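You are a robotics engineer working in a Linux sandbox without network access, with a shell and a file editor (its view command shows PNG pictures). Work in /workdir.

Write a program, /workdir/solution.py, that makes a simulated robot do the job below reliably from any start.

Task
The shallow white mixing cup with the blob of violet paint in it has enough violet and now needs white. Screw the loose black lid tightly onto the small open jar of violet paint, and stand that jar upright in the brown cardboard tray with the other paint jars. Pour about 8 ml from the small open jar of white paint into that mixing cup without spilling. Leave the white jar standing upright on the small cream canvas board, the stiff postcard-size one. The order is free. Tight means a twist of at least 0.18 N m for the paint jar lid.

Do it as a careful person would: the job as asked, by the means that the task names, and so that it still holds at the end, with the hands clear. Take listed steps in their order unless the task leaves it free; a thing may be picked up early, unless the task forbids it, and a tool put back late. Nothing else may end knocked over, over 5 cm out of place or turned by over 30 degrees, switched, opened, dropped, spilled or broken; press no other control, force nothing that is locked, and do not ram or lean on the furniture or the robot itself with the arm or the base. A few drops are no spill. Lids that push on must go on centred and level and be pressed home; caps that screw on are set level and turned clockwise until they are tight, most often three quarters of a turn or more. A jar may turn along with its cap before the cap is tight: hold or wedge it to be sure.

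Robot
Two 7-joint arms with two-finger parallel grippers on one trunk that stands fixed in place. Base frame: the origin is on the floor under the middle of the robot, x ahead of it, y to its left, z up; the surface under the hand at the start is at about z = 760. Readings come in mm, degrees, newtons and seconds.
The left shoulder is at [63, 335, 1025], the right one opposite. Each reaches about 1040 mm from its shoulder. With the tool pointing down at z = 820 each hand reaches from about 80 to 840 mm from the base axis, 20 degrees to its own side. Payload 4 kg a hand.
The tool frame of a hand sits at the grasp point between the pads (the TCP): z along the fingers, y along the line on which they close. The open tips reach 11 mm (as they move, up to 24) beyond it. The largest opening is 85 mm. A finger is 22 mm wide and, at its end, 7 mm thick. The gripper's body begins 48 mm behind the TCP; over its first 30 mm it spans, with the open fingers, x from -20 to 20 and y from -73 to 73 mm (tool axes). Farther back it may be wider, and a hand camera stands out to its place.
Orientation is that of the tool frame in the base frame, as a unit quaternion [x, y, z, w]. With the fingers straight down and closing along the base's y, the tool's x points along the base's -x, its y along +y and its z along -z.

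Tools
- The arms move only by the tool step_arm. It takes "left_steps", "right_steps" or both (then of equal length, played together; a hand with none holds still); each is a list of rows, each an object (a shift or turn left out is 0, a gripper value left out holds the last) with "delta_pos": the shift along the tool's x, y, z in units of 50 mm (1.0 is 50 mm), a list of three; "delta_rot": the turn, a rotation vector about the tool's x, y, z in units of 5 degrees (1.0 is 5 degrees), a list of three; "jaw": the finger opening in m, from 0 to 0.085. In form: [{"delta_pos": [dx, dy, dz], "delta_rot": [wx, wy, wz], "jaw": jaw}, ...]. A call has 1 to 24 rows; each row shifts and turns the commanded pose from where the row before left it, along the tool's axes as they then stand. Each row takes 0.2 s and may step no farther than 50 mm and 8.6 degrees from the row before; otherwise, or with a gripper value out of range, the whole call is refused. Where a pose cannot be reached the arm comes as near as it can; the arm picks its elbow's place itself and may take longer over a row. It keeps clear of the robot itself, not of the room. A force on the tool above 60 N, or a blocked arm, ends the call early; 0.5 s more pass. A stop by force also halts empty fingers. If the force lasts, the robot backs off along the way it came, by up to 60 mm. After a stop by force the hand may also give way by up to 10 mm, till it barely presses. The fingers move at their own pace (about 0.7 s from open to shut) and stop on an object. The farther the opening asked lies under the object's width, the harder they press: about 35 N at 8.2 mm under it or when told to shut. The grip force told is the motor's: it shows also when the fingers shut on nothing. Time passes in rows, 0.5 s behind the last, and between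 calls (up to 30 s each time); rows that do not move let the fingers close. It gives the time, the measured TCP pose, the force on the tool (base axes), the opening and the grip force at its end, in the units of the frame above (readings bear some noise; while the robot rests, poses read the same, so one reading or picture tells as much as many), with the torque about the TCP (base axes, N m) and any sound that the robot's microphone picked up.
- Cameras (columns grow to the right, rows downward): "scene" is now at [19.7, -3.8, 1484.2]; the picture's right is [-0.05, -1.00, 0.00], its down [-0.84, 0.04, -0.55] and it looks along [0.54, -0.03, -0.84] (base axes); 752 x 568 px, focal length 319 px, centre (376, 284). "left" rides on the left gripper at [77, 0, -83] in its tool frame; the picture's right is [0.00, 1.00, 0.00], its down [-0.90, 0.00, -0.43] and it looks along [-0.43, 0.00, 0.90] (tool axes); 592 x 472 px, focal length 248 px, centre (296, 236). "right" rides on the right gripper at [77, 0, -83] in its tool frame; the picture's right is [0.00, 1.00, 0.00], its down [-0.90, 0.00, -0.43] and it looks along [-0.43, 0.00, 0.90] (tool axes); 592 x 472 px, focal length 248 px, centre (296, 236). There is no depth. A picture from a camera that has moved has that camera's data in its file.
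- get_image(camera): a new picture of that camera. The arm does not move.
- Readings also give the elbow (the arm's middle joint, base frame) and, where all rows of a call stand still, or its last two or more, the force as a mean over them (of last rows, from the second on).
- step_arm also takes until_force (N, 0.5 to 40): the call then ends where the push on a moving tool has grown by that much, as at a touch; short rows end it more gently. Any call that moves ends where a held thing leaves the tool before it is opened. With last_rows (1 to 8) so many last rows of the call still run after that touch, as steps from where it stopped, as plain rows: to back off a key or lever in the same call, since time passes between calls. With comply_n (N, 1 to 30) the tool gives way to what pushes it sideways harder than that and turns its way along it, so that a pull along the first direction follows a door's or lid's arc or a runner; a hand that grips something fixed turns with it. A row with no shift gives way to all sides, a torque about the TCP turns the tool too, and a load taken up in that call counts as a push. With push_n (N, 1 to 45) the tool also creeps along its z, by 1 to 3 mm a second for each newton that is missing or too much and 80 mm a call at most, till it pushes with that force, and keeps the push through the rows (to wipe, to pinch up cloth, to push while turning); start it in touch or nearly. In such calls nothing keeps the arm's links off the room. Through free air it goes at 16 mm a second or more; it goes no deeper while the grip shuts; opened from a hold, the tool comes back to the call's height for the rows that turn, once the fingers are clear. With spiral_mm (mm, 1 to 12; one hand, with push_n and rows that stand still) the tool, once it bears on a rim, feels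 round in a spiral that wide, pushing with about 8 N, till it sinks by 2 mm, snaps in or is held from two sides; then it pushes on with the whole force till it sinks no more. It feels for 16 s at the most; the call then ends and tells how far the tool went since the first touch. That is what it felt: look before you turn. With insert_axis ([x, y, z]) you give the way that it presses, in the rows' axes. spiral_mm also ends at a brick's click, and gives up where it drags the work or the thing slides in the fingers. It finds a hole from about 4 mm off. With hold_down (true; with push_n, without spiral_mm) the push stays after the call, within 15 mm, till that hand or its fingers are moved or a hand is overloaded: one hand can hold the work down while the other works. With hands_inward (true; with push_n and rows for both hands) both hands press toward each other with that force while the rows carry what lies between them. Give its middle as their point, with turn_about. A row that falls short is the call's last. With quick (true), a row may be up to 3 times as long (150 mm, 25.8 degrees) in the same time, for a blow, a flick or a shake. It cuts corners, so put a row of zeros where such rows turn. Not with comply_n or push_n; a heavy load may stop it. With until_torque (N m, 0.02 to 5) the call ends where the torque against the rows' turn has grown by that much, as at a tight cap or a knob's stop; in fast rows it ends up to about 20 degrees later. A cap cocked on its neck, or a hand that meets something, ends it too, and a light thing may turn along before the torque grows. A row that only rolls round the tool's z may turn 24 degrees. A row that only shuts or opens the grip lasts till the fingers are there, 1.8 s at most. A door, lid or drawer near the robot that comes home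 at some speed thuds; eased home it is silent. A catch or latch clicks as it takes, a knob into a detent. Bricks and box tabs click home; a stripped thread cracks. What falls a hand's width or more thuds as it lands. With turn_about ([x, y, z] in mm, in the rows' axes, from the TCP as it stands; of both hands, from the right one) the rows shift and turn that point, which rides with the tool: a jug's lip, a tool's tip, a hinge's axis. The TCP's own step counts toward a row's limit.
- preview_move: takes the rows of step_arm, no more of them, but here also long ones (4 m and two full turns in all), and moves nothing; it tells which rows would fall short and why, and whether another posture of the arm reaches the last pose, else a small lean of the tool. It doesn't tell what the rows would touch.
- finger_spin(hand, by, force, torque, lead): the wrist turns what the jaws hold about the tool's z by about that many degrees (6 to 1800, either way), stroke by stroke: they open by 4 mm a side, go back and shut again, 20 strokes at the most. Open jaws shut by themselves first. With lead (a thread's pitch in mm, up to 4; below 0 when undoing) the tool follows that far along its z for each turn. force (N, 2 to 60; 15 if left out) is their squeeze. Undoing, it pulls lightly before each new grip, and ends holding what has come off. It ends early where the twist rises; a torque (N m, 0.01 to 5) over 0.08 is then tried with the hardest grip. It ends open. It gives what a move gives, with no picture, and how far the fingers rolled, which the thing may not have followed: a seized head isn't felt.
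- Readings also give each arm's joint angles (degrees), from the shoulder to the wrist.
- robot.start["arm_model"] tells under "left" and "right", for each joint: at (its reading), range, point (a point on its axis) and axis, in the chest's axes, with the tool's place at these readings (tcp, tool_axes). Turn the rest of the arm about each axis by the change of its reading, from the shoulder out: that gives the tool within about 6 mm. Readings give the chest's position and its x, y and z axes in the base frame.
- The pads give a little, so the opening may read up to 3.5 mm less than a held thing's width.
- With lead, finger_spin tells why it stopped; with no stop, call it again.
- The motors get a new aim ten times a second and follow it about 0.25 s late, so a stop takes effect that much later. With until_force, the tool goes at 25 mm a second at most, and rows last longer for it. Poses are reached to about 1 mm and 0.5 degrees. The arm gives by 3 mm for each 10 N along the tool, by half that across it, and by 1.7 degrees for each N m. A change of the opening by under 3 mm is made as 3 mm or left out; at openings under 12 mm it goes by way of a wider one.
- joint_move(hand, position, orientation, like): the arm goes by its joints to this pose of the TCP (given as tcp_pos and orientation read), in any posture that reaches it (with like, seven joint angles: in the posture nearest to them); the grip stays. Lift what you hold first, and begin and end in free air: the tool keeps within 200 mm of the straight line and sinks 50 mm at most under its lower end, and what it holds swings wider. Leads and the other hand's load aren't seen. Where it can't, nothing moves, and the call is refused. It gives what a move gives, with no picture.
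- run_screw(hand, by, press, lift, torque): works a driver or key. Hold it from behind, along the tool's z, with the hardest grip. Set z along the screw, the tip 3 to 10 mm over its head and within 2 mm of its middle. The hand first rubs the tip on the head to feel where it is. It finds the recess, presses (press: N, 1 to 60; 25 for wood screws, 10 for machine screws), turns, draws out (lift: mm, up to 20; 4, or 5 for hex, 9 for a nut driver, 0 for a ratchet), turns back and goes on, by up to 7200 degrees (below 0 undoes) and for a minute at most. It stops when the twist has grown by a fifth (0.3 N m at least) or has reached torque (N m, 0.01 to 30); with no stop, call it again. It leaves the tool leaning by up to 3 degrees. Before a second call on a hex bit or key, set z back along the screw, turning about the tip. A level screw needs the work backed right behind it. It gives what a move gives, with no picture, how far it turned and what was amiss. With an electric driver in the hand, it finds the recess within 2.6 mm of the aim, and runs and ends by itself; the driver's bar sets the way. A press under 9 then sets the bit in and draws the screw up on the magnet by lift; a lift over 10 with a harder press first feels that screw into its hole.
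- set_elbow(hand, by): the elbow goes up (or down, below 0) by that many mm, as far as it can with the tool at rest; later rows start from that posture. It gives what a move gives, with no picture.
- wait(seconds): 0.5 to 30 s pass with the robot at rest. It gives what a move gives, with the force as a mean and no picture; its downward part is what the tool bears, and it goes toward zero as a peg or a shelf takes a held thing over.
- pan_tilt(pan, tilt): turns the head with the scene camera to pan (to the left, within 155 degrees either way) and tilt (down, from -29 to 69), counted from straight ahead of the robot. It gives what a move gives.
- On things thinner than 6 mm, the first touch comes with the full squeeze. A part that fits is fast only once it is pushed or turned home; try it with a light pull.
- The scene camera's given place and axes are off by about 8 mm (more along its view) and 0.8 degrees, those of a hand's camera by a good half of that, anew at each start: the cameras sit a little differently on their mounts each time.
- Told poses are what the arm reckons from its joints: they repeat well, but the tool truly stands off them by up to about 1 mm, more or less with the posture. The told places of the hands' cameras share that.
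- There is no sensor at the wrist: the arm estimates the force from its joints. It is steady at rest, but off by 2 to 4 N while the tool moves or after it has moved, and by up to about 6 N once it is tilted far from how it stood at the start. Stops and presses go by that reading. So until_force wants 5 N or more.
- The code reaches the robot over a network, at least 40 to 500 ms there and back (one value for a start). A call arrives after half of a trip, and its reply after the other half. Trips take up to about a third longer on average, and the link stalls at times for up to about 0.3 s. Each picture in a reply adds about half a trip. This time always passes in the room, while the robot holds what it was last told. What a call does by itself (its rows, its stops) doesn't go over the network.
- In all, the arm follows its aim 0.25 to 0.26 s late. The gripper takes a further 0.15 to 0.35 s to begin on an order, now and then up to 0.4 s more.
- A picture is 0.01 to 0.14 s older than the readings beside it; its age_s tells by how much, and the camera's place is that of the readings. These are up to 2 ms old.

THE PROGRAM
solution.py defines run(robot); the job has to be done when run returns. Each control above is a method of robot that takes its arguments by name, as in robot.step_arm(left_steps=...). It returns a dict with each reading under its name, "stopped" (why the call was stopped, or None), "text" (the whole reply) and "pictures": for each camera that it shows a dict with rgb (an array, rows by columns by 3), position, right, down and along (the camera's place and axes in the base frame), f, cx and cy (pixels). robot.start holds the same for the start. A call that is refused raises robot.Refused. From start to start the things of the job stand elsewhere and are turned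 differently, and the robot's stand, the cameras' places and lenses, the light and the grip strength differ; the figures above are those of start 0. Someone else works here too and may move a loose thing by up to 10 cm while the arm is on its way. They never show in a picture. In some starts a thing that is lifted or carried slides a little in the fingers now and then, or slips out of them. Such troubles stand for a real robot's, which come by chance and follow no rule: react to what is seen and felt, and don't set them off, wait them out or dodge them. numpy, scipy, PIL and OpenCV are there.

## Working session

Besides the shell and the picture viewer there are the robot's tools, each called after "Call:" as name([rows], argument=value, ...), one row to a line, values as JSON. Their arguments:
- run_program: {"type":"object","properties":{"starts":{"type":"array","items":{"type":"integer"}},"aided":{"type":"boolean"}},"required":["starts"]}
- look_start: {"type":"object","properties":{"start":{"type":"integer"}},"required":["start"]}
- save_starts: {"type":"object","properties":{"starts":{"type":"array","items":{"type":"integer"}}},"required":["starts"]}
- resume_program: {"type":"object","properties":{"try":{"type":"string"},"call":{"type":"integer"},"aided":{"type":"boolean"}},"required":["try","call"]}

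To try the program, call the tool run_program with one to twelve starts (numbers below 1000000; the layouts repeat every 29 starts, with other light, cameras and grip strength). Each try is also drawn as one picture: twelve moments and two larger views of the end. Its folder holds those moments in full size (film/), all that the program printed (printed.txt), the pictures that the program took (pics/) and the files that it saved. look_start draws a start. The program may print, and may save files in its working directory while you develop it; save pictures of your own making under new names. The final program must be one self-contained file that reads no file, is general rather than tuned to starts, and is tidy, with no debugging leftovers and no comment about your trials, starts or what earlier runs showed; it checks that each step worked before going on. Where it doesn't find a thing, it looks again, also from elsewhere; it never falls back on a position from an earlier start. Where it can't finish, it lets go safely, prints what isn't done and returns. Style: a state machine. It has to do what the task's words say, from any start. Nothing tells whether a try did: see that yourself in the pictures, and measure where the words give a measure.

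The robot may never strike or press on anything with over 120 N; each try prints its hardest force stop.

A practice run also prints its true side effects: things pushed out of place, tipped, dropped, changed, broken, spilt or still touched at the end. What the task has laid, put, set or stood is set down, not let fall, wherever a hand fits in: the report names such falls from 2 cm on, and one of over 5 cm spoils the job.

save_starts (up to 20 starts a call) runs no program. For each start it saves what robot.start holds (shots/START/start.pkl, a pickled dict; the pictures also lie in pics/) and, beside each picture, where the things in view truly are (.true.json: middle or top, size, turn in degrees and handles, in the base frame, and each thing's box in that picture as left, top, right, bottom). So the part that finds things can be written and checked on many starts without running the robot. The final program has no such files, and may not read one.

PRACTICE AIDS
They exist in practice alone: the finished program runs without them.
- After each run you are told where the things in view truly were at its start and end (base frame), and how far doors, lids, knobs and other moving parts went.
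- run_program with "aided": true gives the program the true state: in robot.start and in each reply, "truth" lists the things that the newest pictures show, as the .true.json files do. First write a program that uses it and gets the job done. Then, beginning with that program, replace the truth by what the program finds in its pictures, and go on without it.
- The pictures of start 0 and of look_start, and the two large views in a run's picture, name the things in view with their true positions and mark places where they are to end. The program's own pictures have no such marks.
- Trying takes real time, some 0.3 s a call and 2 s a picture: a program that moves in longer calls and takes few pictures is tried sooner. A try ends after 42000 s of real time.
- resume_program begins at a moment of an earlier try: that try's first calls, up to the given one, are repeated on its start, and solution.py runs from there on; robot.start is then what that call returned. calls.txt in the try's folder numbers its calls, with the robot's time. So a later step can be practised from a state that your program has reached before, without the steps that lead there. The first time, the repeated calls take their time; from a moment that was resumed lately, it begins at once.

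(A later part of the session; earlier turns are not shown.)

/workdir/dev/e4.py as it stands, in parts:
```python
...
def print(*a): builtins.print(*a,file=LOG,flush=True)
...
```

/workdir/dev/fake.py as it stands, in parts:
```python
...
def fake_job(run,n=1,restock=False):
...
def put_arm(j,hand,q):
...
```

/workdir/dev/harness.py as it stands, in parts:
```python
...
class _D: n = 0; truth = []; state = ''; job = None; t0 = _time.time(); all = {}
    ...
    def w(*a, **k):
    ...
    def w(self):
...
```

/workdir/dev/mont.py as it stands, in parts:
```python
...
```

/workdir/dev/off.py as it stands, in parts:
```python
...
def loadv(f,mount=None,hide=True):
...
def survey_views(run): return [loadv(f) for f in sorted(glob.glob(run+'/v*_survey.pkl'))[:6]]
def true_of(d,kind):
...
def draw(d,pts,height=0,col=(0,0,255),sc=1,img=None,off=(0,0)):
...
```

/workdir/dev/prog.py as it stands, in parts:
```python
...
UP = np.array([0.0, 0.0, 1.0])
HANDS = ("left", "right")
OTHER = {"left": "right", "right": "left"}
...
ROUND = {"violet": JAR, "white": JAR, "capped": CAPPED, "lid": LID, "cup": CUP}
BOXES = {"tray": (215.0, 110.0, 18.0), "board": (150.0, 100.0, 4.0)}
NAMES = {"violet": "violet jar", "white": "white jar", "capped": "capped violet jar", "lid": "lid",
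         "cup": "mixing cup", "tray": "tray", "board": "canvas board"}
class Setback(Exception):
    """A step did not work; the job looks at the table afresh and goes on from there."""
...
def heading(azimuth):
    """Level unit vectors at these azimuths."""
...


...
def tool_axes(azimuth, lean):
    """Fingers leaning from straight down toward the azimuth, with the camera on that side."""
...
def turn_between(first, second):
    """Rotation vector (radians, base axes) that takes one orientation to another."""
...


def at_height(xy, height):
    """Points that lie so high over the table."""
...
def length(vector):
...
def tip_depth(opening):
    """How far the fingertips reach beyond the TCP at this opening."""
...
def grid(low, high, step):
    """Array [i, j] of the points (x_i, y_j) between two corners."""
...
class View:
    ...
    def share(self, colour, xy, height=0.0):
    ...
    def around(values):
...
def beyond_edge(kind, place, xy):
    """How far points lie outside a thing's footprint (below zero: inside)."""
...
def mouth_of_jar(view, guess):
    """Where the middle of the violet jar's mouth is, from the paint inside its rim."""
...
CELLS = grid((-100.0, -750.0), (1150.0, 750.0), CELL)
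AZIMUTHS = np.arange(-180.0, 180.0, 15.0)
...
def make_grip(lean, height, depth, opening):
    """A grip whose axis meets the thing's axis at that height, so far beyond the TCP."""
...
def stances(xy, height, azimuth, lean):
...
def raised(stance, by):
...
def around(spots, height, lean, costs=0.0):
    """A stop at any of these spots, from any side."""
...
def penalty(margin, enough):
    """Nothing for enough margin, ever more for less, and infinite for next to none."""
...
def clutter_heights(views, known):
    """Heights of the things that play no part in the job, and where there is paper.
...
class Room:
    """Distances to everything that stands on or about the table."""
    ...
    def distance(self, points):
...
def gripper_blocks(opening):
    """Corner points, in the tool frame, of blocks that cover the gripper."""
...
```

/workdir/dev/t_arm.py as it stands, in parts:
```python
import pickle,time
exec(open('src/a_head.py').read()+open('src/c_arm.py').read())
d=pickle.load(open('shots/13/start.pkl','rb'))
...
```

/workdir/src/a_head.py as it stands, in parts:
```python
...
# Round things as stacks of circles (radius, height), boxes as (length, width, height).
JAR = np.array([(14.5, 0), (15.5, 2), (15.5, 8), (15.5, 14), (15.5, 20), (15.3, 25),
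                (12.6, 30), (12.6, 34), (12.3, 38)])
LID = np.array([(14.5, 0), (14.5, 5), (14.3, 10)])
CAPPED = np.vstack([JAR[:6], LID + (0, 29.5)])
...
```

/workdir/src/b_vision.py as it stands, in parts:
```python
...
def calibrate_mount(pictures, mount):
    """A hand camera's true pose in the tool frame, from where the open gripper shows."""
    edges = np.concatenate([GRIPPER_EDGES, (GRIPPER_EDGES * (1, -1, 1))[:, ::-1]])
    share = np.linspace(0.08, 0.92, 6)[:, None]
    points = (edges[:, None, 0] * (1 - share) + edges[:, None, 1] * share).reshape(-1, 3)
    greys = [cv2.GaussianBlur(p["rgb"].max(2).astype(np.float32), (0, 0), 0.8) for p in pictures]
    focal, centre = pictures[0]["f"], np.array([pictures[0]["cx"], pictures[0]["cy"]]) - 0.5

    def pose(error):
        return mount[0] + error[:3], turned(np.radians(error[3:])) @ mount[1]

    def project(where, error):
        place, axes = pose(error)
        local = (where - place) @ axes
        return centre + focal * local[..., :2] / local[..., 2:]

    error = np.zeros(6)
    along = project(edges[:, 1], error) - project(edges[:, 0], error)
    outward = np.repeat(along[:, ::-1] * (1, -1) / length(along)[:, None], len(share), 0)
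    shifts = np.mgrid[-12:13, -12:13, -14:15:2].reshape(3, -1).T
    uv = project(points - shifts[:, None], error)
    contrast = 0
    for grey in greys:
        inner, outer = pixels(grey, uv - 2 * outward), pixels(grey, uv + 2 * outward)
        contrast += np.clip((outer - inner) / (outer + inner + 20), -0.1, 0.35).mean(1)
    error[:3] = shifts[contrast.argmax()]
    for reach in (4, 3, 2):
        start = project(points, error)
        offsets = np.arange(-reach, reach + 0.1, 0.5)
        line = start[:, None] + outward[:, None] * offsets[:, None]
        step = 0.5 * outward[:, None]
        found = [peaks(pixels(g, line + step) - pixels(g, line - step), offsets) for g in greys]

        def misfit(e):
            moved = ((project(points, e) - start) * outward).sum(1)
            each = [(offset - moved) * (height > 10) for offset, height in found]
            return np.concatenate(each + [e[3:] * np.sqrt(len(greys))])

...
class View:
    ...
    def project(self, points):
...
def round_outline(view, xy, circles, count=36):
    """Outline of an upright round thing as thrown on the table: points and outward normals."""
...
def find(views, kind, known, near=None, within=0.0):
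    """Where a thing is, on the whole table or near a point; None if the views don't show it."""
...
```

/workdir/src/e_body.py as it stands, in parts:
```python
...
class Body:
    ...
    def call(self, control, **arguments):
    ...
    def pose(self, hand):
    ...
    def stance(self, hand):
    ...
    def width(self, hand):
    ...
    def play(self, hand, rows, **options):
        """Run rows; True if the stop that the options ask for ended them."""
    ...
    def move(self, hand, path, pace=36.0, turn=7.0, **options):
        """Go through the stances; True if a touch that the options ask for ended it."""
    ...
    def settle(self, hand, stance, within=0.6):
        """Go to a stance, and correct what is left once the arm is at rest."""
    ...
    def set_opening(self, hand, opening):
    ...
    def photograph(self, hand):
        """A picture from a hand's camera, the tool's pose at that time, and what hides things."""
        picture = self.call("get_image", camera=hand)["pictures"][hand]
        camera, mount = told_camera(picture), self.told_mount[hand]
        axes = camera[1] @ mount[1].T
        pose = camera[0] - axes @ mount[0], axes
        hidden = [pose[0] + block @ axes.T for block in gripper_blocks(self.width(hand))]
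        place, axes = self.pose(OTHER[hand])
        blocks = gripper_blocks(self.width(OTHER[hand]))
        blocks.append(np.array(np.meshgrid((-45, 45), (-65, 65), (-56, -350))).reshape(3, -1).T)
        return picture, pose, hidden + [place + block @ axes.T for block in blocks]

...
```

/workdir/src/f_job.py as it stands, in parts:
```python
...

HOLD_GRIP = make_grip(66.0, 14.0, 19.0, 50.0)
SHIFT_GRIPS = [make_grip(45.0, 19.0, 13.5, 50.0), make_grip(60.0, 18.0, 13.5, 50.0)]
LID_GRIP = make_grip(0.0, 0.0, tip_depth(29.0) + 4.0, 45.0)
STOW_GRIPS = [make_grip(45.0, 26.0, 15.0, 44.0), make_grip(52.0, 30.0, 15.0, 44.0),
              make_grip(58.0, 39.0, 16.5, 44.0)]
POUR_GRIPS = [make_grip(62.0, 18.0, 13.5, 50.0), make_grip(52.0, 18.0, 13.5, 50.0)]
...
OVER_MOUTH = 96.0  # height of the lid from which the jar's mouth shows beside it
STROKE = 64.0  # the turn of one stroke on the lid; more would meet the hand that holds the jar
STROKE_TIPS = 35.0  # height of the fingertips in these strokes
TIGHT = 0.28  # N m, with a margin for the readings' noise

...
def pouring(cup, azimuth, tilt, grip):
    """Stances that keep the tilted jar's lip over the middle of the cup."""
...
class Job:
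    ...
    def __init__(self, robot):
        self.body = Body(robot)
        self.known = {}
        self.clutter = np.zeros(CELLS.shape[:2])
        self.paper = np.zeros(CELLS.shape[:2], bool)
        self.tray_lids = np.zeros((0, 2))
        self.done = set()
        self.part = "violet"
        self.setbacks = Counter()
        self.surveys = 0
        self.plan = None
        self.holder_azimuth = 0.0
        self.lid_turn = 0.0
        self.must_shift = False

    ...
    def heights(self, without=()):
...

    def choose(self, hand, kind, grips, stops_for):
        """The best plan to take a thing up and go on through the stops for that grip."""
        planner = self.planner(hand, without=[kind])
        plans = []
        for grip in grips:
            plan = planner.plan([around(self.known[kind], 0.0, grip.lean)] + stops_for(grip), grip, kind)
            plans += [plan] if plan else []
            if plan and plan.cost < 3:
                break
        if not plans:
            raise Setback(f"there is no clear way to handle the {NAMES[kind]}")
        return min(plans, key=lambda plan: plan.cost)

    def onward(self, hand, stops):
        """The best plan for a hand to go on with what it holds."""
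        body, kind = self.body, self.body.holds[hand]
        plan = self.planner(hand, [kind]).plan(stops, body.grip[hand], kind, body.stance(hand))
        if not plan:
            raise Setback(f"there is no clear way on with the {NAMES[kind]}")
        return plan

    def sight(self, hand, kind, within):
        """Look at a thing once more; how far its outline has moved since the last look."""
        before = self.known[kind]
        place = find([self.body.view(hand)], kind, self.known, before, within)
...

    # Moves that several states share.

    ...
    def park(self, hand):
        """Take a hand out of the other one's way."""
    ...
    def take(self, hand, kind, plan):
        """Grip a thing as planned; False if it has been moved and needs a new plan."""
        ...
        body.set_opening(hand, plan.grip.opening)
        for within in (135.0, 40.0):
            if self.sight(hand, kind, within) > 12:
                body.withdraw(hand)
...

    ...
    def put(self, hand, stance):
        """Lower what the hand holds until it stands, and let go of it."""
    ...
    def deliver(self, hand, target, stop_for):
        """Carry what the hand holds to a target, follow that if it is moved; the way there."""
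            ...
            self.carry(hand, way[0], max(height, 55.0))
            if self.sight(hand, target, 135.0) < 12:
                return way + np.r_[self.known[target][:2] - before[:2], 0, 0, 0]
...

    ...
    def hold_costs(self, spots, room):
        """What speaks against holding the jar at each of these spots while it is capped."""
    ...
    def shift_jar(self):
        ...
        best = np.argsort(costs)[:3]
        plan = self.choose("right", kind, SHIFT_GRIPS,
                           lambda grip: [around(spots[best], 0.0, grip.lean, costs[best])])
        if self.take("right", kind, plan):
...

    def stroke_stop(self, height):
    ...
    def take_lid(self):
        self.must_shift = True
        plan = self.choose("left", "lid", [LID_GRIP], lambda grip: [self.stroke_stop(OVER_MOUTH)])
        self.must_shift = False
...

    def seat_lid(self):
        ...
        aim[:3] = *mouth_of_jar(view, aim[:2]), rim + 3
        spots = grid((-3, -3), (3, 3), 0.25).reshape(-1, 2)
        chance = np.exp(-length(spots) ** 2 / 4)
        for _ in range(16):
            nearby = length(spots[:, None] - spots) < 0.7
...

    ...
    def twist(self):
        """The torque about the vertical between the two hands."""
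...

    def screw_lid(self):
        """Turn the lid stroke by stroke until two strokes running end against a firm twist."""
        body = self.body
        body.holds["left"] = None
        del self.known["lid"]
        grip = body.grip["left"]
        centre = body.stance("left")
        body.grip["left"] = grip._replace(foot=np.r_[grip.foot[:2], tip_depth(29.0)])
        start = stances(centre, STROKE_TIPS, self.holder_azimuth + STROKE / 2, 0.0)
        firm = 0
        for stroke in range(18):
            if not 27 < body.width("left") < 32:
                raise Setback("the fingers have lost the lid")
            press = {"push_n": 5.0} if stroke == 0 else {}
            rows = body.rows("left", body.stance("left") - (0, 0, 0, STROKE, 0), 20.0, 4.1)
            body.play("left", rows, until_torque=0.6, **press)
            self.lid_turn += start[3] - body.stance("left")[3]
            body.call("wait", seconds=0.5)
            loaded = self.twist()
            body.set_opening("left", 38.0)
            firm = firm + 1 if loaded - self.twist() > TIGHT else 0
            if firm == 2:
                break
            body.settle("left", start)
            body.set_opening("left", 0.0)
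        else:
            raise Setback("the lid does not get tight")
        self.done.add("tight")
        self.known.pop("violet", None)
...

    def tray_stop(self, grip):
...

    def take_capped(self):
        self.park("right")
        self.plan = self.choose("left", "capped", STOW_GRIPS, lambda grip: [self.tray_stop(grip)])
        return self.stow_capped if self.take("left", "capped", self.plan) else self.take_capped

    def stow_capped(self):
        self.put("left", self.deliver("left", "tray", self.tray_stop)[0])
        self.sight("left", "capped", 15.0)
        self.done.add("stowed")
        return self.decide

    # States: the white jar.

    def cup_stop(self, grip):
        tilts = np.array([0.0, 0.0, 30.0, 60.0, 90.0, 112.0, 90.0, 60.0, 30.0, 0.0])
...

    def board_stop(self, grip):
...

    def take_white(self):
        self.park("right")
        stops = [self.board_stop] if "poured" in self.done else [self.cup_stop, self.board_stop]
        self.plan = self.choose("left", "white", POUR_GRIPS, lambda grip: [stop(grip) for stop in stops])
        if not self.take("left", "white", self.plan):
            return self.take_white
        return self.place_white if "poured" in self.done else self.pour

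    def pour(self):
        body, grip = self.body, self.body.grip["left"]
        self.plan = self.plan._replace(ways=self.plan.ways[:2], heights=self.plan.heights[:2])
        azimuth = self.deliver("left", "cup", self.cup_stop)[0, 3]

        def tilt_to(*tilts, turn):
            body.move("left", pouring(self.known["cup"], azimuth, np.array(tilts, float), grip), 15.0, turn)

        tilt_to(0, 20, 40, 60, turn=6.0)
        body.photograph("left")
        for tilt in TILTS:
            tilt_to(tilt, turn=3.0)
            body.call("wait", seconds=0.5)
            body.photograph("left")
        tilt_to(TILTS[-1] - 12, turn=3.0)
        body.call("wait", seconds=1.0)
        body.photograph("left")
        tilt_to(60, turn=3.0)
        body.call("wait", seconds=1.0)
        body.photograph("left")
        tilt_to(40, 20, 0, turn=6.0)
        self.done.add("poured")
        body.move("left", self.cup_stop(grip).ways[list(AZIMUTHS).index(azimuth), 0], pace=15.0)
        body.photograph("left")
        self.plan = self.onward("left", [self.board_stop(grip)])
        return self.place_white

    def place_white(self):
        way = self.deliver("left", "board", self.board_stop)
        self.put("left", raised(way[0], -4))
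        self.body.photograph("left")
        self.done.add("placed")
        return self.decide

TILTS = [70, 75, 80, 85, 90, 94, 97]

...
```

View /tmp/b.png

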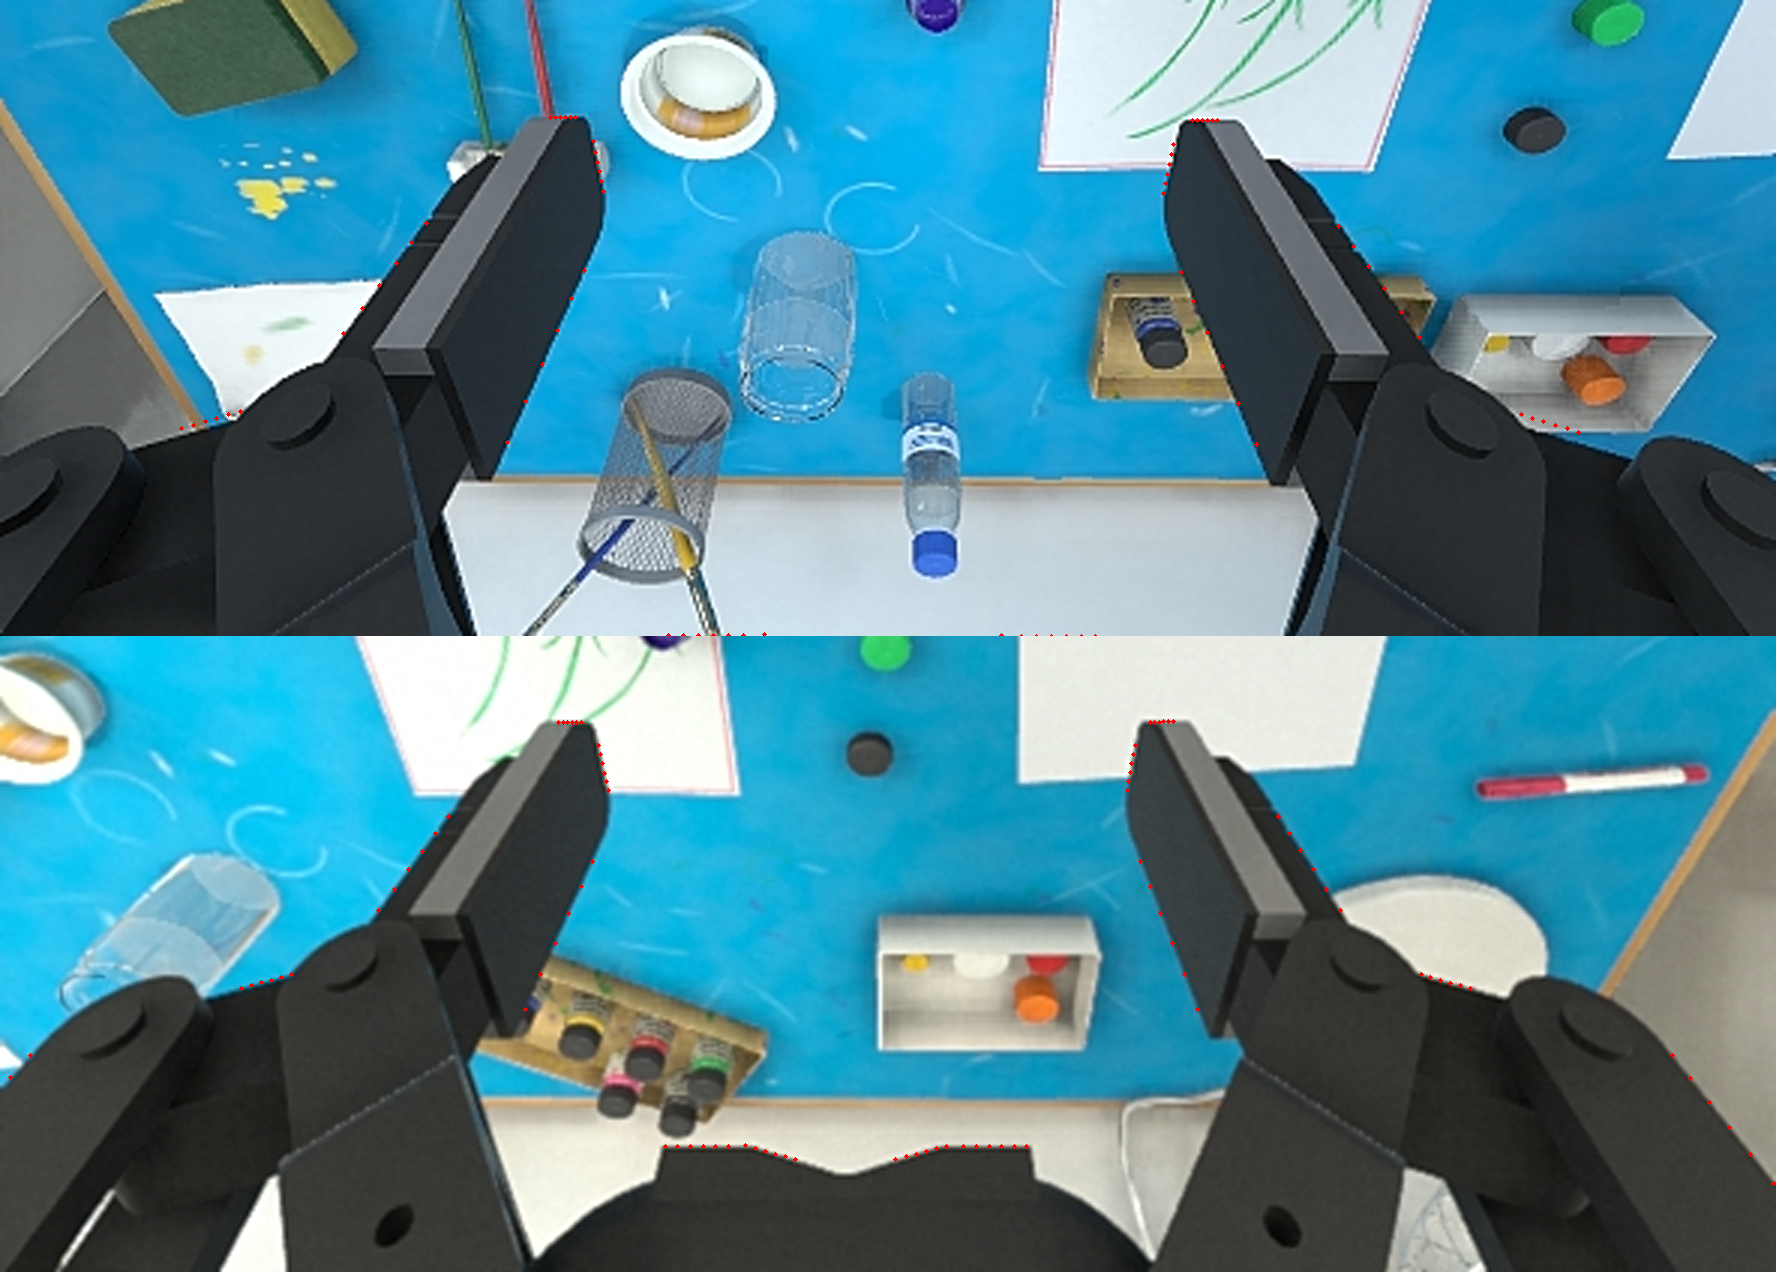

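```bash
cd /workdir && python3 - <<'E'
s=open('src/b_vision.py').read()
s=s.replace('''    focal, centre = pictures[0]["f"], np.array([pictures[0]["cx"], pictures[0]["cy"]]) - 0.5
''','''    focal, centre = pictures[0]["f"], np.array([pictures[0]["cx"], pictures[0]["cy"]]) - 0.5
    greys = [cv2.copyMakeBorder(grey, 0, 150, 0, 150, cv2.BORDER_REPLICATE) for grey in greys]
''')
s=s.replace('''    greys = [cv2.copyMakeBorder(grey, 0, 150, 0, 150, cv2.BORDER_REPLICATE) for grey in greys]
''','''    last = np.array(greys[0].shape[::-1]) - 1
''')
s=s.replace('''        return centre + focal * local[..., :2] / local[..., 2:]

    error = np.zeros(6)''','''        return centre + focal * local[..., :2] / local[..., 2:]

    def pictured(uv, margin):
        return np.all((uv > margin) & (uv < last - margin), -1)

    error = np.zeros(6)''')
s=s.replace('''        contrast += np.clip((outer - inner) / (outer + inner + 20), -0.1, 0.35).mean(1)
    error[:3] = shifts[contrast.argmax()]''','''        contrast += np.clip((outer - inner) / (outer + inner + 20), -0.1, 0.35)
    error[:3] = shifts[np.where(pictured(uv, 2), contrast, 0.15 * len(greys)).sum(1).argmax()]''')
s=s.replace('''            each = [(offset - moved) * (height > 10) for offset, height in found]''','''            each = [(offset - moved) * (height > 10) * pictured(start, reach + 1)
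                    for offset, height in found]''')
open('src/b_vision.py','w').write(s)
E
cat > dev/t_ov2.py <<'E'
exec(open('dev/off.py').read())
# overlay fitted (green) and true (red) outlines: kind out files...
kind=sys.argv[1]; ims=[]
for f in sys.argv[3:]:
    d=loadv(f); T=true_of(d,kind); v=d['view']; p=find([v],kind,{},T,20.0); 
    p=T if p is None else p
    print(f,((p-T)@heading([d['stance'][3],d['stance'][3]+90])[:,:2].T).round(1))
    c=v.project(at_height(T[:2],8)); r=int(max(20,ROUND[kind][:,0].max()*2*v.focal/length(at_height(T[:2],15)-v.place)))
    off=np.round(c).astype(int)-r
    M=np.array([[1,0,-off[0]],[0,1,-off[1]]],float); crop=cv2.warpAffine(d['bgr'],M,(2*r,2*r))
    sc=330/(2*r); im=cv2.resize(crop,(330,330),interpolation=cv2.INTER_CUBIC)
    draw(d,round_outline(v,T,ROUND[kind],36)[0],0,(0,0,255),sc,im,off)
    draw(d,round_outline(v,p,ROUND[kind],48)[0],0,(0,255,0),sc,im,off)
    ims.append(im)
n=3 if len(ims)<7 else 5
while len(ims)%n: ims.append(ims[0]*0)
cv2.imwrite(sys.argv[2],np.vstack([np.hstack(ims[i:i+n]) for i in range(0,len(ims),n)]))
E
python3 dev/t_ov2.py lid /tmp/a.png runs/009_start{9,18,0}/v*take_lid.pkl; cat > /tmp/t.py <<'E'
exec(open('/workdir/dev/fake.py').read())
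for r in ['runs/010_start5','runs/010_start1','runs/010_start14']:
    ds=survey_views(r)
    for k in (0,3):
        d=ds[k]; m=calibrate_mount([x['pic'] for x in ds[k:k+3]],d['told']); print(r,(m[0]-d['told'][0]).round(1),np.degrees(turn_between(d['told'][1],m[1])).round(1))
E
python3 /tmp/t.py
```

```text
runs/009_start9/v011_take_lid.pkl [-1.7  1.9]
runs/009_start9/v012_take_lid.pkl [-1.3  1.9]
runs/009_start18/v009_take_lid.pkl [-2.7  1.1]
runs/009_start18/v010_take_lid.pkl [-2.3  1. ]
runs/009_start0/v011_take_lid.pkl [-0.2  1.5]
runs/009_start0/v012_take_lid.pkl [1.4 1.9]
runs/010_start5 [1.6 1.2 3.9] [ 0.3 -0.4  0.5]
runs/010_start5 [2.6 0.9 9.4] [ 0.2  0.  -0.1]
runs/010_start1 [-5.9 -1.6  5.6] [ 0.6 -0.  -0.2]
runs/010_start1 [-1.  -2.9  3.6] [-0.1 -0.3  0. ]
runs/010_start14 [ 5.1  3.8 -0.1] [0.1 0.  0.1]
runs/010_start14 [-4.2  5.2 -3.3] [-0.   0.2  0.5]
```

View /tmp/a.png

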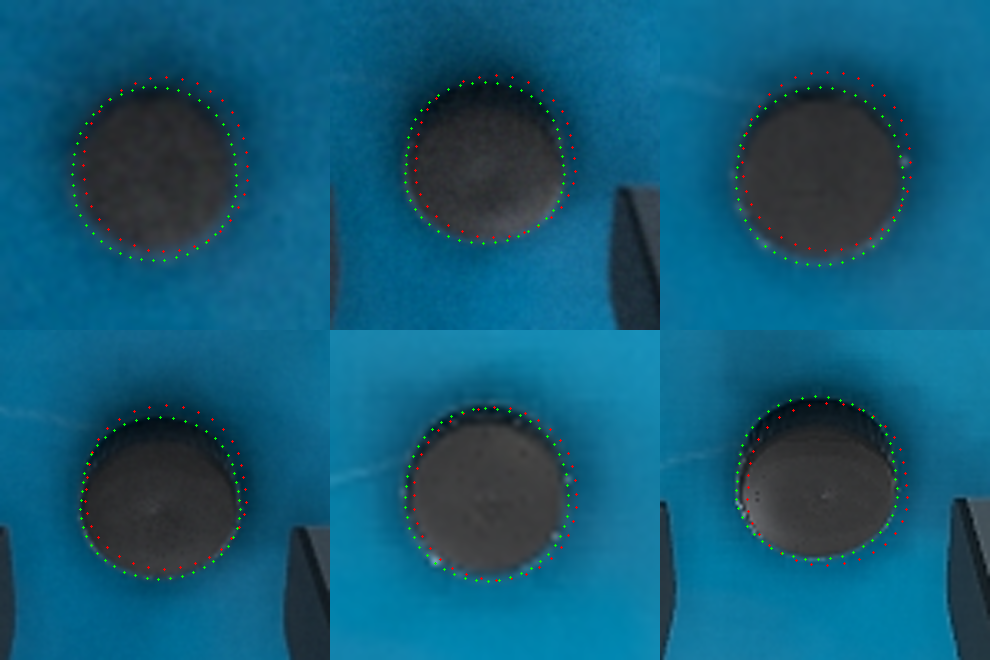

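```bash
cd /workdir && python3 - <<'E'
s=open('src/a_head.py').read()
s=s.replace('''JAR = np.array([(14.5, 0), (15.5, 2), (15.5, 8), (15.5, 14), (15.5, 20), (15.3, 25),
                (12.6, 30), (12.6, 34), (12.3, 38)])''','''JAR = np.array([(15.7, 0), (15.7, 4), (15.7, 9), (15.5, 14), (15.2, 19), (14.5, 24),
                (12.0, 29), (11.5, 34), (11.0, 38)])''')
s=s.replace("LID = np.array([(14.5, 0), (14.5, 5), (14.3, 10)])","LID = np.array([(14.5, 0), (14.3, 5), (13.8, 10)])")
open('src/a_head.py','w').write(s)
E
python3 dev/t_ov2.py violet /tmp/a.png runs/009_start9/v00[789]*.pkl runs/009_start9/v010*.pkl runs/009_start18/v00[78]*.pkl runs/009_start0/v00[789]*.pkl runs/009_start0/v010*.pkl;  python3 dev/t_ov2.py capped /tmp/b.png runs/009_start9/v02[01]*.pkl runs/009_start18/v01[89]*.pkl
```

```text
runs/009_start9/v007_shift_jar.pkl [-2.8 -0.9]
runs/009_start9/v008_shift_jar.pkl [-1.5 -0.1]
runs/009_start9/v009_hold_jar.pkl [-2.5 -0.6]
runs/009_start9/v010_hold_jar.pkl [-1.8 -0.1]
runs/009_start18/v007_hold_jar.pkl [-2.8 -0.2]
runs/009_start18/v008_hold_jar.pkl [-2.7 -0.4]
runs/009_start0/v007_shift_jar.pkl [-2.3  0.9]
runs/009_start0/v008_shift_jar.pkl [-2.2  1.4]
runs/009_start0/v009_hold_jar.pkl [-1.7 -0.6]
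runs/009_start0/v010_hold_jar.pkl [-1.6 -0.1]
runs/009_start9/v020_hold_jar.pkl [-2.9 -0. ]
runs/009_start9/v021_hold_jar.pkl [-2.5  0.1]
runs/009_start18/v018_hold_jar.pkl [-3.1 -0.3]
runs/009_start18/v019_hold_jar.pkl [-2.4 -0.2]
```

View /tmp/a.png

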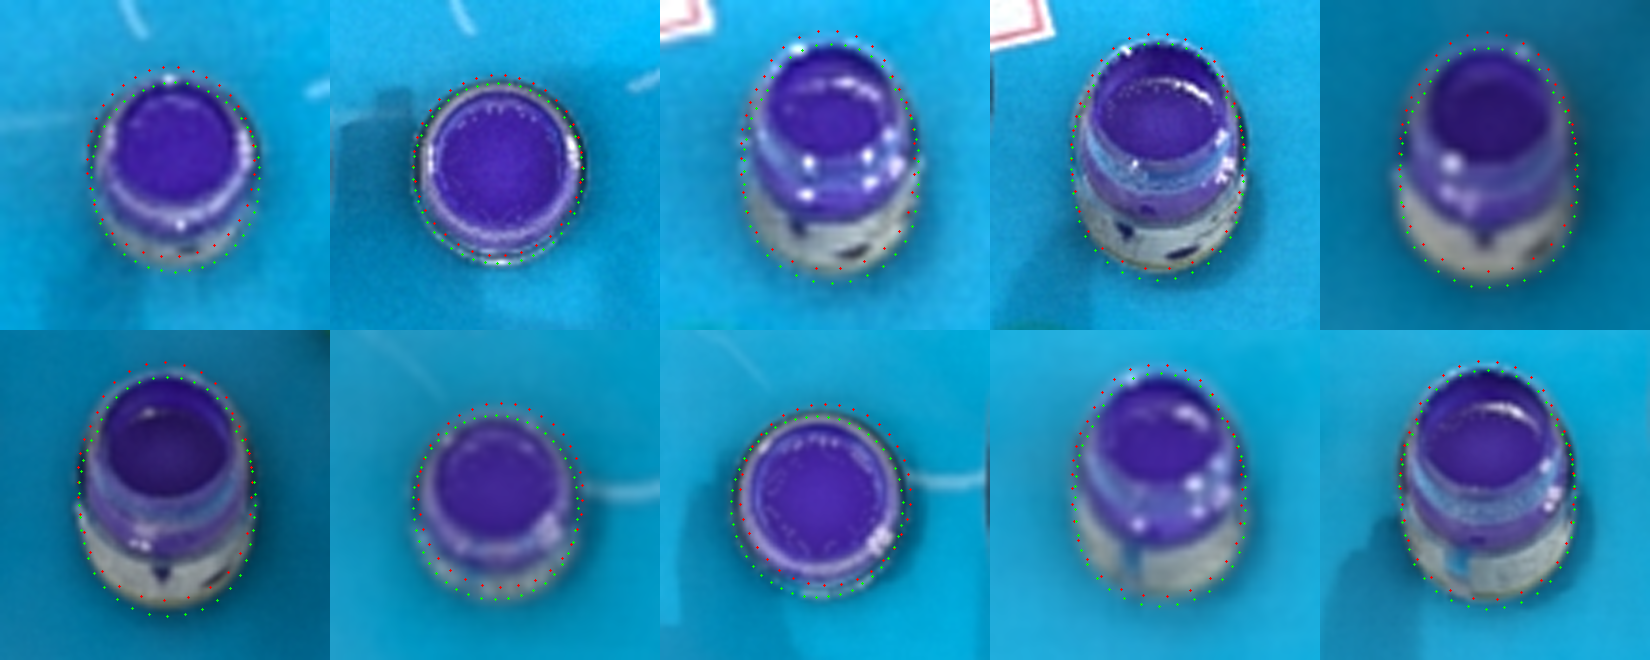

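```bash
cd /workdir && cat > /tmp/t.py <<'E'
exec(open('dev/off.py').read())
ims=[]
for r in sys.argv[1:]:
  for f in sorted(glob.glob(r+'/v*_seat_lid.pkl'))[:1]:
    d=loadv(f,hide=False); v=d['view']; m=mouth_of_jar(v,d['stance'][:2])
    b=d['hidden'][5]  # block of the other hand's finger: x(-12.5,12.5) y(half-1,half+14) z(tip+1,tip-40)
    loc=gripper_blocks(30.)[0]; A=np.linalg.lstsq(np.c_[loc,np.ones(8)],b,rcond=None)[0]; R=A[:3].T; P=A[3]
    print(r,'jar by left cam in holder frame',((at_height(m,14)-P)@R).round(1),'known',((at_height(d['known']['violet'],14)-P)@R).round(1),'true',((at_height(true_of(d,'violet'),14)-P)@R).round(1))
    c=v.project(at_height(m,25)); off=np.round(c).astype(int)-(50,38); sc=6
    im=cv2.resize(d['bgr'][off[1]:off[1]+90,off[0]:off[0]+100],None,fx=sc,fy=sc,interpolation=cv2.INTER_CUBIC)
    im=(255*(im/255)**0.6).astype(np.uint8)
    for s in (1,-1):
        q=np.array([(11,s*15.2,-14),(11,s*15.2,20.5),(11,s*22.2,20.5),(11,s*22.2,-14)]); u=(v.project(P+q@R.T)-off+.5)*sc-.5
        cv2.polylines(im,[u.round().astype(np.int32)],True,(0,0,255),1)
    ims.append(im)
cv2.imwrite('/tmp/a.png',np.hstack(ims))
E
python3 /tmp/t.py runs/009_start{9,18,0}
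```

```text
runs/009_start9 jar by left cam in holder frame [-0.2 -1.  20.2] known [-0.7 -0.3 19.1] true [ 0.6 -0.5 21.9]
runs/009_start18 jar by left cam in holder frame [ 1.3 -1.4 21.6] known [ 0.3 -0.2 19.4] true [ 1.9 -1.5 23. ]
runs/009_start0 jar by left cam in holder frame [ 1.8 -2.4 22.4] known [ 0.3 -0.1 19. ] true [ 1.8 -1.5 22.2]
```

View /tmp/a.png

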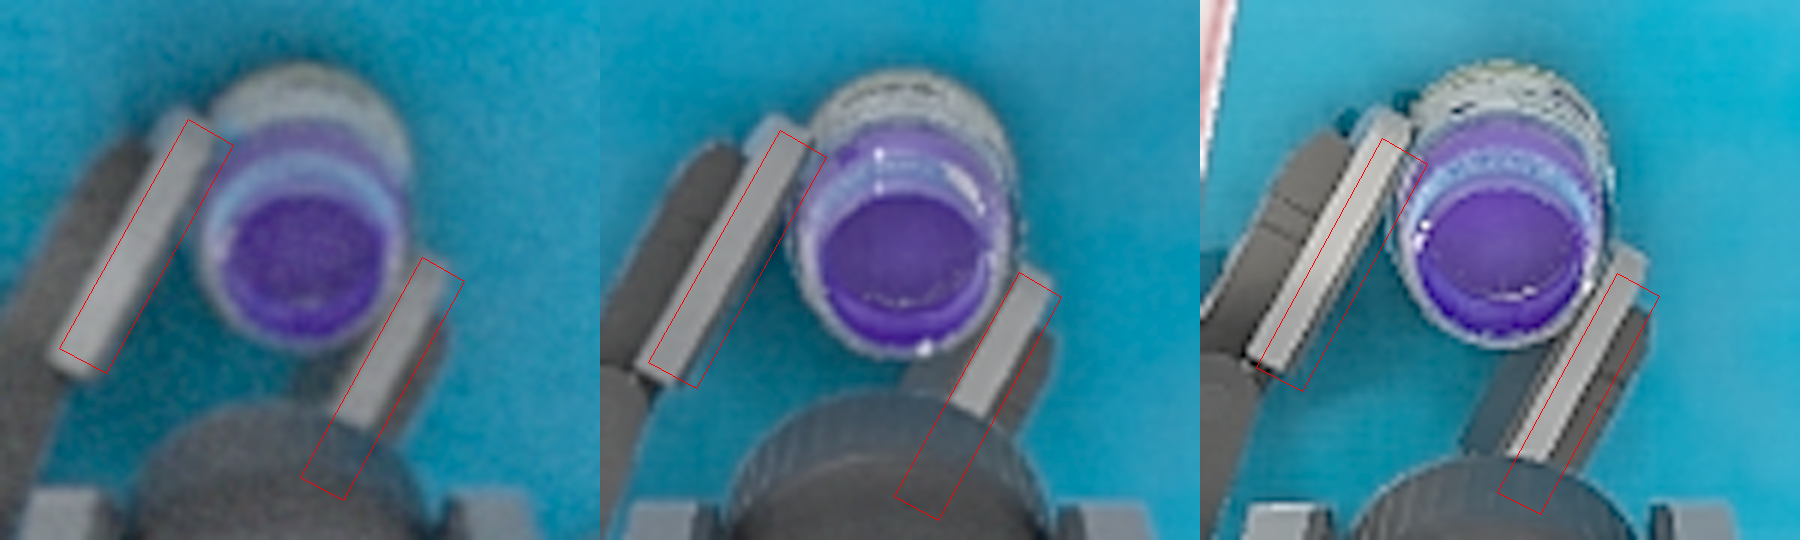

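```bash
cd /workdir && grep -h "torque grew" runs/009_start9/log.txt | head -2 | sed 's/.*stopped/stopped/'; grep -h "until_force" runs/009_start9/log.txt | grep stopped | head -2 | sed 's/.*stopped/stopped/'; python3 - <<'E'
s=open('src/f_job.py').read()
def rep(a,b,new):
    global s
    i=s.index(a); j=s.index(b,i); s=s[:i]+new+s[j:]
s=s.replace("HOLD_GRIP = make_grip(66.0, 14.0, 19.0, 50.0)","HOLD_GRIP = make_grip(66.0, 14.8, 17.5, 50.0)")
s=s.replace("STROKE = 64.0","STROKE = 56.0")
s=s.replace("TIGHT = 0.28  # N m, with a margin for the readings' noise","STOP_TORQUE = 0.42  # N m; well over what is asked, since the reading is noisy\nFIRM_TWIST = 0.24  # N m; what counts as tight where the fingers slip before that stop\nLEAST_TURN = 180.0  # a lid that sticks sooner sits cocked")
s=s.replace("        self.plan = None\n","        self.hand = self.plan = None\n")
rep("    def choose(self","    def onward",'''    def choose(self, hands, kind, grips, stops_for):
        """The best hand and plan to take a thing up and go on through the stops for its grip."""
        options = []
        for hand in hands:
            planner = self.planner(hand, without=[kind])
            for grip in grips:
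                stops = [around(self.known[kind], 0.0, grip.lean)] + stops_for(grip)
                plan = planner.plan(stops, grip, kind)
                options += [(hand, plan)] if plan else []
                if plan and plan.cost < 3:
                    break
        if not options:
            raise Setback(f"there is no clear way to handle the {NAMES[kind]}")
        return min(options, key=lambda option: option[1].cost)

''')
rep("    def sight(self","    # Moves that several",'''    def sight(self, hand, target, within=135.0):
        """Look at a thing once more; True if it, or another thing in view, has been moved."""
        view, moved = self.body.view(hand), False
        for kind, before in self.known.items():
            footprint = CELLS[beyond_edge(kind, before, CELLS) < -7]
            gone = view.share("bare", footprint).mean() > (0.1 if kind in BOXES else 0.4)
            if kind in self.body.holds.values() or not (gone or kind == target):
                continue
            place = find([view], kind, self.known, before, within if kind == target else 135.0)
            if place is None:
                raise Setback(f"the {NAMES[kind]} is not where it was")
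            place[2:] -= 180 * np.round((place[2:] - before[2:]) / 180)
            self.known[kind] = place
            moved |= length(place[:2] - before[:2]) + 1.5 * length(place[2:] - before[2:]) > 12
        return moved

''')
s=s.replace('''        for within in (135.0, 40.0):
            if self.sight(hand, kind, within) > 12:''','''        for _ in range(2):
            if self.sight(hand, kind):''')
s=s.replace("if self.sight(hand, target, 135.0) < 12:","if not self.sight(hand, target):")
s=s.replace('''plan = self.choose("right", kind, SHIFT_GRIPS,
                           lambda grip: [around(spots[best], 0.0, grip.lean, costs[best])])''','''_, plan = self.choose(["right"], kind, SHIFT_GRIPS,
                              lambda grip: [around(spots[best], 0.0, grip.lean, costs[best])])''')
s=s.replace('''plan = self.choose("left", "lid", [LID_GRIP], lambda grip: [self.stroke_stop(OVER_MOUTH)])''','''_, plan = self.choose(["left"], "lid", [LID_GRIP], lambda _: [self.stroke_stop(OVER_MOUTH)])''')
s=s.replace("chance = np.exp(-length(spots) ** 2 / 4)\n        for _ in range(16):","chance = np.exp(-length(spots) ** 2 / 3)\n        for _ in range(30):").replace("grid((-3, -3), (3, 3), 0.25)","grid((-4, -4), (4, 4), 0.25)")
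rep("    def screw_lid","        self.done.add(\"tight\")",'''    def screw_lid(self):
        """Turn the lid stroke by stroke until three strokes running end against a firm twist."""
        body = self.body
        body.holds["left"] = None
        self.known.pop("lid", None)
        grip = body.grip["left"]
        centre = body.stance("left")
        body.grip["left"] = grip._replace(foot=np.r_[grip.foot[:2], tip_depth(29.0)])
        start = stances(centre, STROKE_TIPS, self.holder_azimuth + STROKE / 2, 0.0)
        firm = 0
        for stroke in range(20):
            if not 27 < body.width("left") < 32:
                raise Setback("the fingers have lost the lid")
            press = {"push_n": 5.0} if stroke == 0 else {}
            rows = body.rows("left", body.stance("left") - (0, 0, 0, STROKE, 0), 20.0, 4.1)
            stopped = body.play("left", rows, until_torque=STOP_TORQUE, **press)
            self.lid_turn += (start[3] - body.stance("left")[3] + 180) % 360 - 180
            body.call("wait", seconds=0.5)
            loaded, gripped = self.twist(), body.width("left") > 27
            body.set_opening("left", 38.0)
            firm = firm + 1 if gripped and (stopped or loaded - self.twist() > FIRM_TWIST) else 0
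            if firm == 3:
                break
            body.settle("left", start, 1.2)
            body.set_opening("left", 0.0)
        else:
            raise Setback("the lid does not get tight")
''')
rep("    def take_capped","    # States: the white jar",'''    def take_capped(self):
        for hand in HANDS:
            self.park(hand)
        self.hand, self.plan = self.choose(HANDS, "capped", STOW_GRIPS,
                                           lambda grip: [self.tray_stop(grip)])
        return self.stow_capped if self.take(self.hand, "capped", self.plan) else self.take_capped

    def stow_capped(self):
        self.put(self.hand, self.deliver(self.hand, "tray", self.tray_stop)[0])
        self.sight(self.hand, "capped", 15.0)
        self.done.add("stowed")
        return self.decide

''')
rep("    def take_white","TILTS = ",'''    def take_white(self):
        for hand in HANDS:
            self.park(hand)
        stops = [self.board_stop] if "poured" in self.done else [self.cup_stop, self.board_stop]
        self.hand, self.plan = self.choose(HANDS, "white", POUR_GRIPS,
                                           lambda grip: [stop(grip) for stop in stops])
        if not self.take(self.hand, "white", self.plan):
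            return self.take_white
        return self.place_white if "poured" in self.done else self.pour

    def pour(self):
        body, hand, grip = self.body, self.hand, self.body.grip[self.hand]
        self.plan = self.plan._replace(ways=self.plan.ways[:2], heights=self.plan.heights[:2])
        body.photograph(hand)
        azimuth = self.deliver(hand, "cup", self.cup_stop)[0, 3]

        def tilt_to(*tilts, turn):
            body.move(hand, pouring(self.known["cup"], azimuth, np.array(tilts, float), grip), 15.0, turn)

        tilt_to(0, 20, 40, turn=6.0)
        body.photograph(hand)
        for tilt in TILTS:
            tilt_to(tilt, turn=3.0)
            body.call("wait", seconds=0.5)
            body.photograph(hand)
        tilt_to(TILTS[-1] - 12, turn=3.0)
        body.call("wait", seconds=1.0)
        body.photograph(hand)
        tilt_to(60, turn=3.0)
        body.call("wait", seconds=1.0)
        body.photograph(hand)
        tilt_to(40, 20, 0, turn=6.0)
        self.done.add("poured")
        body.move(hand, self.cup_stop(grip).ways[list(AZIMUTHS).index(azimuth), 0], pace=15.0)
        body.photograph(hand)
        self.plan = self.onward(hand, [self.board_stop(grip)])
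        return self.place_white

    def place_white(self):
        way = self.deliver(self.hand, "board", self.board_stop)
        self.put(self.hand, raised(way[0], -4))
        self.body.photograph(self.hand)
        self.done.add("placed")
        return self.decide


''')
s=s.replace("TILTS = [70, 75, 80, 85, 90, 94, 97]","TILTS = [55, 65, 70, 75, 80, 85, 90, 94, 97]")
open('src/f_job.py','w').write(s)
s=open('src/e_body.py').read()
s=s.replace('''        place, axes = self.pose(OTHER[hand])
        blocks = gripper_blocks''','''        if self.holds[hand]:
            grip, corners = self.grip[hand], ROUND[self.holds[hand]]
            rim = heading(np.arange(0.0, 360.0, 30.0)) * (corners[:, 0].max() + 3)
            solid = np.vstack([rim, rim + (corners[-1, 1] + 2) * UP]) @ tool_axes(0.0, grip.lean)
            hidden.append(pose[0] + (grip.foot + solid) @ axes.T)
        place, axes = self.pose(OTHER[hand])
        blocks = gripper_blocks''')
open('src/e_body.py','w').write(s)
E
cat > dev/t_plan.py <<'E'
exec(open('/workdir/dev/fake.py').read())
for run in sys.argv[1:]:
    j=fake_job(run); j.clutter,j.paper=clutter_heights([d['view'] for d in survey_views(run)],j.known)
    put_arm(j,'right',[-24, 9, 6, 100, -1, 71, -135]); put_arm(j,'left',[13, 10, 49, 101, -8, 72, 8])
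    j.known.pop('lid'); v=j.known.pop('violet'); room=Room(j.heights())
    if j.hold_costs(v[None],room)[0]>1:
        spots=grid((380,-160),(640,200),20.).reshape(-1,2); c=j.hold_costs(spots,room)+length(spots-v)/200+penalty(room.distance(at_height(spots,0))-16,45); v=spots[c.argmin()]
    j.known['capped']=v; o=[]
    t=time.time()
    for kind,grips,st in (('capped',STOW_GRIPS,lambda g:[j.tray_stop(g)]),('white',POUR_GRIPS,lambda g:[j.cup_stop(g),j.board_stop(g)])):
        for h in HANDS:
            try: _,p=j.choose([h],kind,grips,st); o.append(f'{h[0]} {p.cost:.1f} L{p.grip.lean:.0f} az{[int(w[0,3]) for w in p.ways]} h{[int(x) for x in p.heights[1:]]}')
            except Setback: o.append(h[0]+' NONE')
        j.known.pop('capped',None); o.append('|')
    print(run[9:],*o,f'{time.time()-t:.0f}s',flush=True)
E
python3 dev/t_plan.py runs/009_* runs/010_*
```

```text
stopped in row 4 (left hand): the torque grew by the amount asked; the commanded pose is now the measured one
stopped in row 7 (left hand): the torque grew by the amount asked; the commanded pose is now the measured one
stopped in row 12 (right hand): the force on the tool changed by as much as was asked; the commanded pose now lies on the row's line, as far along as 
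stopped in row 6 (left hand): the force on the tool changed by as much as was asked; the commanded pose now lies on the row's line, as far along as th
start0 l NONE r NONE | l 16.9 L52 az[75, 60, 30] h[55, 55] r 14.8 L52 az[90, 165, 165] h[55, 55] | 3s
start18 l 2.8 L45 az[30, -30] h[35] r 2.9 L45 az[0, 0] h[35] | l 8.3 L62 az[-105, -120, -120] h[55, 55] r 8.2 L62 az[120, 120, 120] h[55, 55] | 4s
start9 l NONE r NONE | l 8.7 L52 az[-120, -120, -120] h[55, 55] r 8.8 L62 az[105, 150, 105] h[55, 55] | 4s
start1 l 3.8 L58 az[-60, -60] h[75] r 4.3 L58 az[60, 60] h[75] | l 8.8 L52 az[-135, -105, -120] h[55, 55] r 8.7 L52 az[90, 120, 120] h[55, 55] | 4s
start10 l 2.8 L52 az[0, 0] h[55] r 2.3 L58 az[-15, 0] h[55] | l 8.1 L62 az[-120, -120, -120] h[55, 55] r 8.3 L62 az[135, 120, 120] h[55, 55] | 5s
start11 l 3.9 L58 az[-45, -15] h[75] r 4.1 L58 az[0, -15] h[75] | l 10.3 L62 az[-90, -150, -150] h[55, 55] r 9.5 L62 az[120, 120, 120] h[55, 55] | 4s
start12 l 2.7 L58 az[-60, -60] h[75] r 6.3 L58 az[-30, 0] h[75] | l 8.2 L52 az[-135, -120, -120] h[55, 55] r NONE | 4s
start14 l 4.9 L58 az[-90, -30] h[75] r 3.7 L58 az[-15, -30] h[75] | l 11.7 L52 az[-90, -120, -120] h[55, 55] r 12.2 L52 az[-15, -15, -60] h[55, 55] | 4s
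start15 l 6.4 L58 az[-75, -75] h[105] r 3.8 L52 az[60, 90] h[105] | l NONE r 8.8 L52 az[90, 90, 135] h[75, 55] | 4s
start16 l 3.8 L58 az[-90, -75] h[55] r 5.2 L58 az[-60, -45] h[55] | l 10.5 L62 az[-150, -135, -135] h[55, 55] r 10.7 L52 az[165, 135, 135] h[55, 55] | 4s
start3 l 4.5 L58 az[15, 15] h[75] r 4.6 L58 az[-45, 15] h[75] | l 10.4 L62 az[-120, -165, -135] h[55, 55] r 9.2 L62 az[120, 120, 120] h[55, 55] | 4s
start4 l 6.4 L58 az[-75, -30] h[75] r NONE | l 8.0 L52 az[-135, -135, -135] h[55, 55] r 8.6 L52 az[165, 150, 150] h[55, 55] | 5s
start5 l 4.3 L58 az[-15, -15] h[75] r 4.3 L58 az[-75, -15] h[75] | l 8.1 L62 az[-120, -120, -120] h[55, 55] r 8.5 L52 az[135, 135, 135] h[55, 55] | 6s
start6 l 8.7 L58 az[-90, -60] h[75] r 6.9 L58 az[105, 45] h[75] | l 9.9 L62 az[-105, -150, -135] h[55, 55] r 10.1 L52 az[75, 135, 120] h[55, 55] | 3s
start7 l 4.3 L58 az[-15, -15] h[75] r 4.3 L58 az[-75, -15] h[75] | l 8.3 L62 az[-120, -135, -135] h[55, 55] r 8.4 L62 az[135, 135, 120] h[55, 55] | 4s
```

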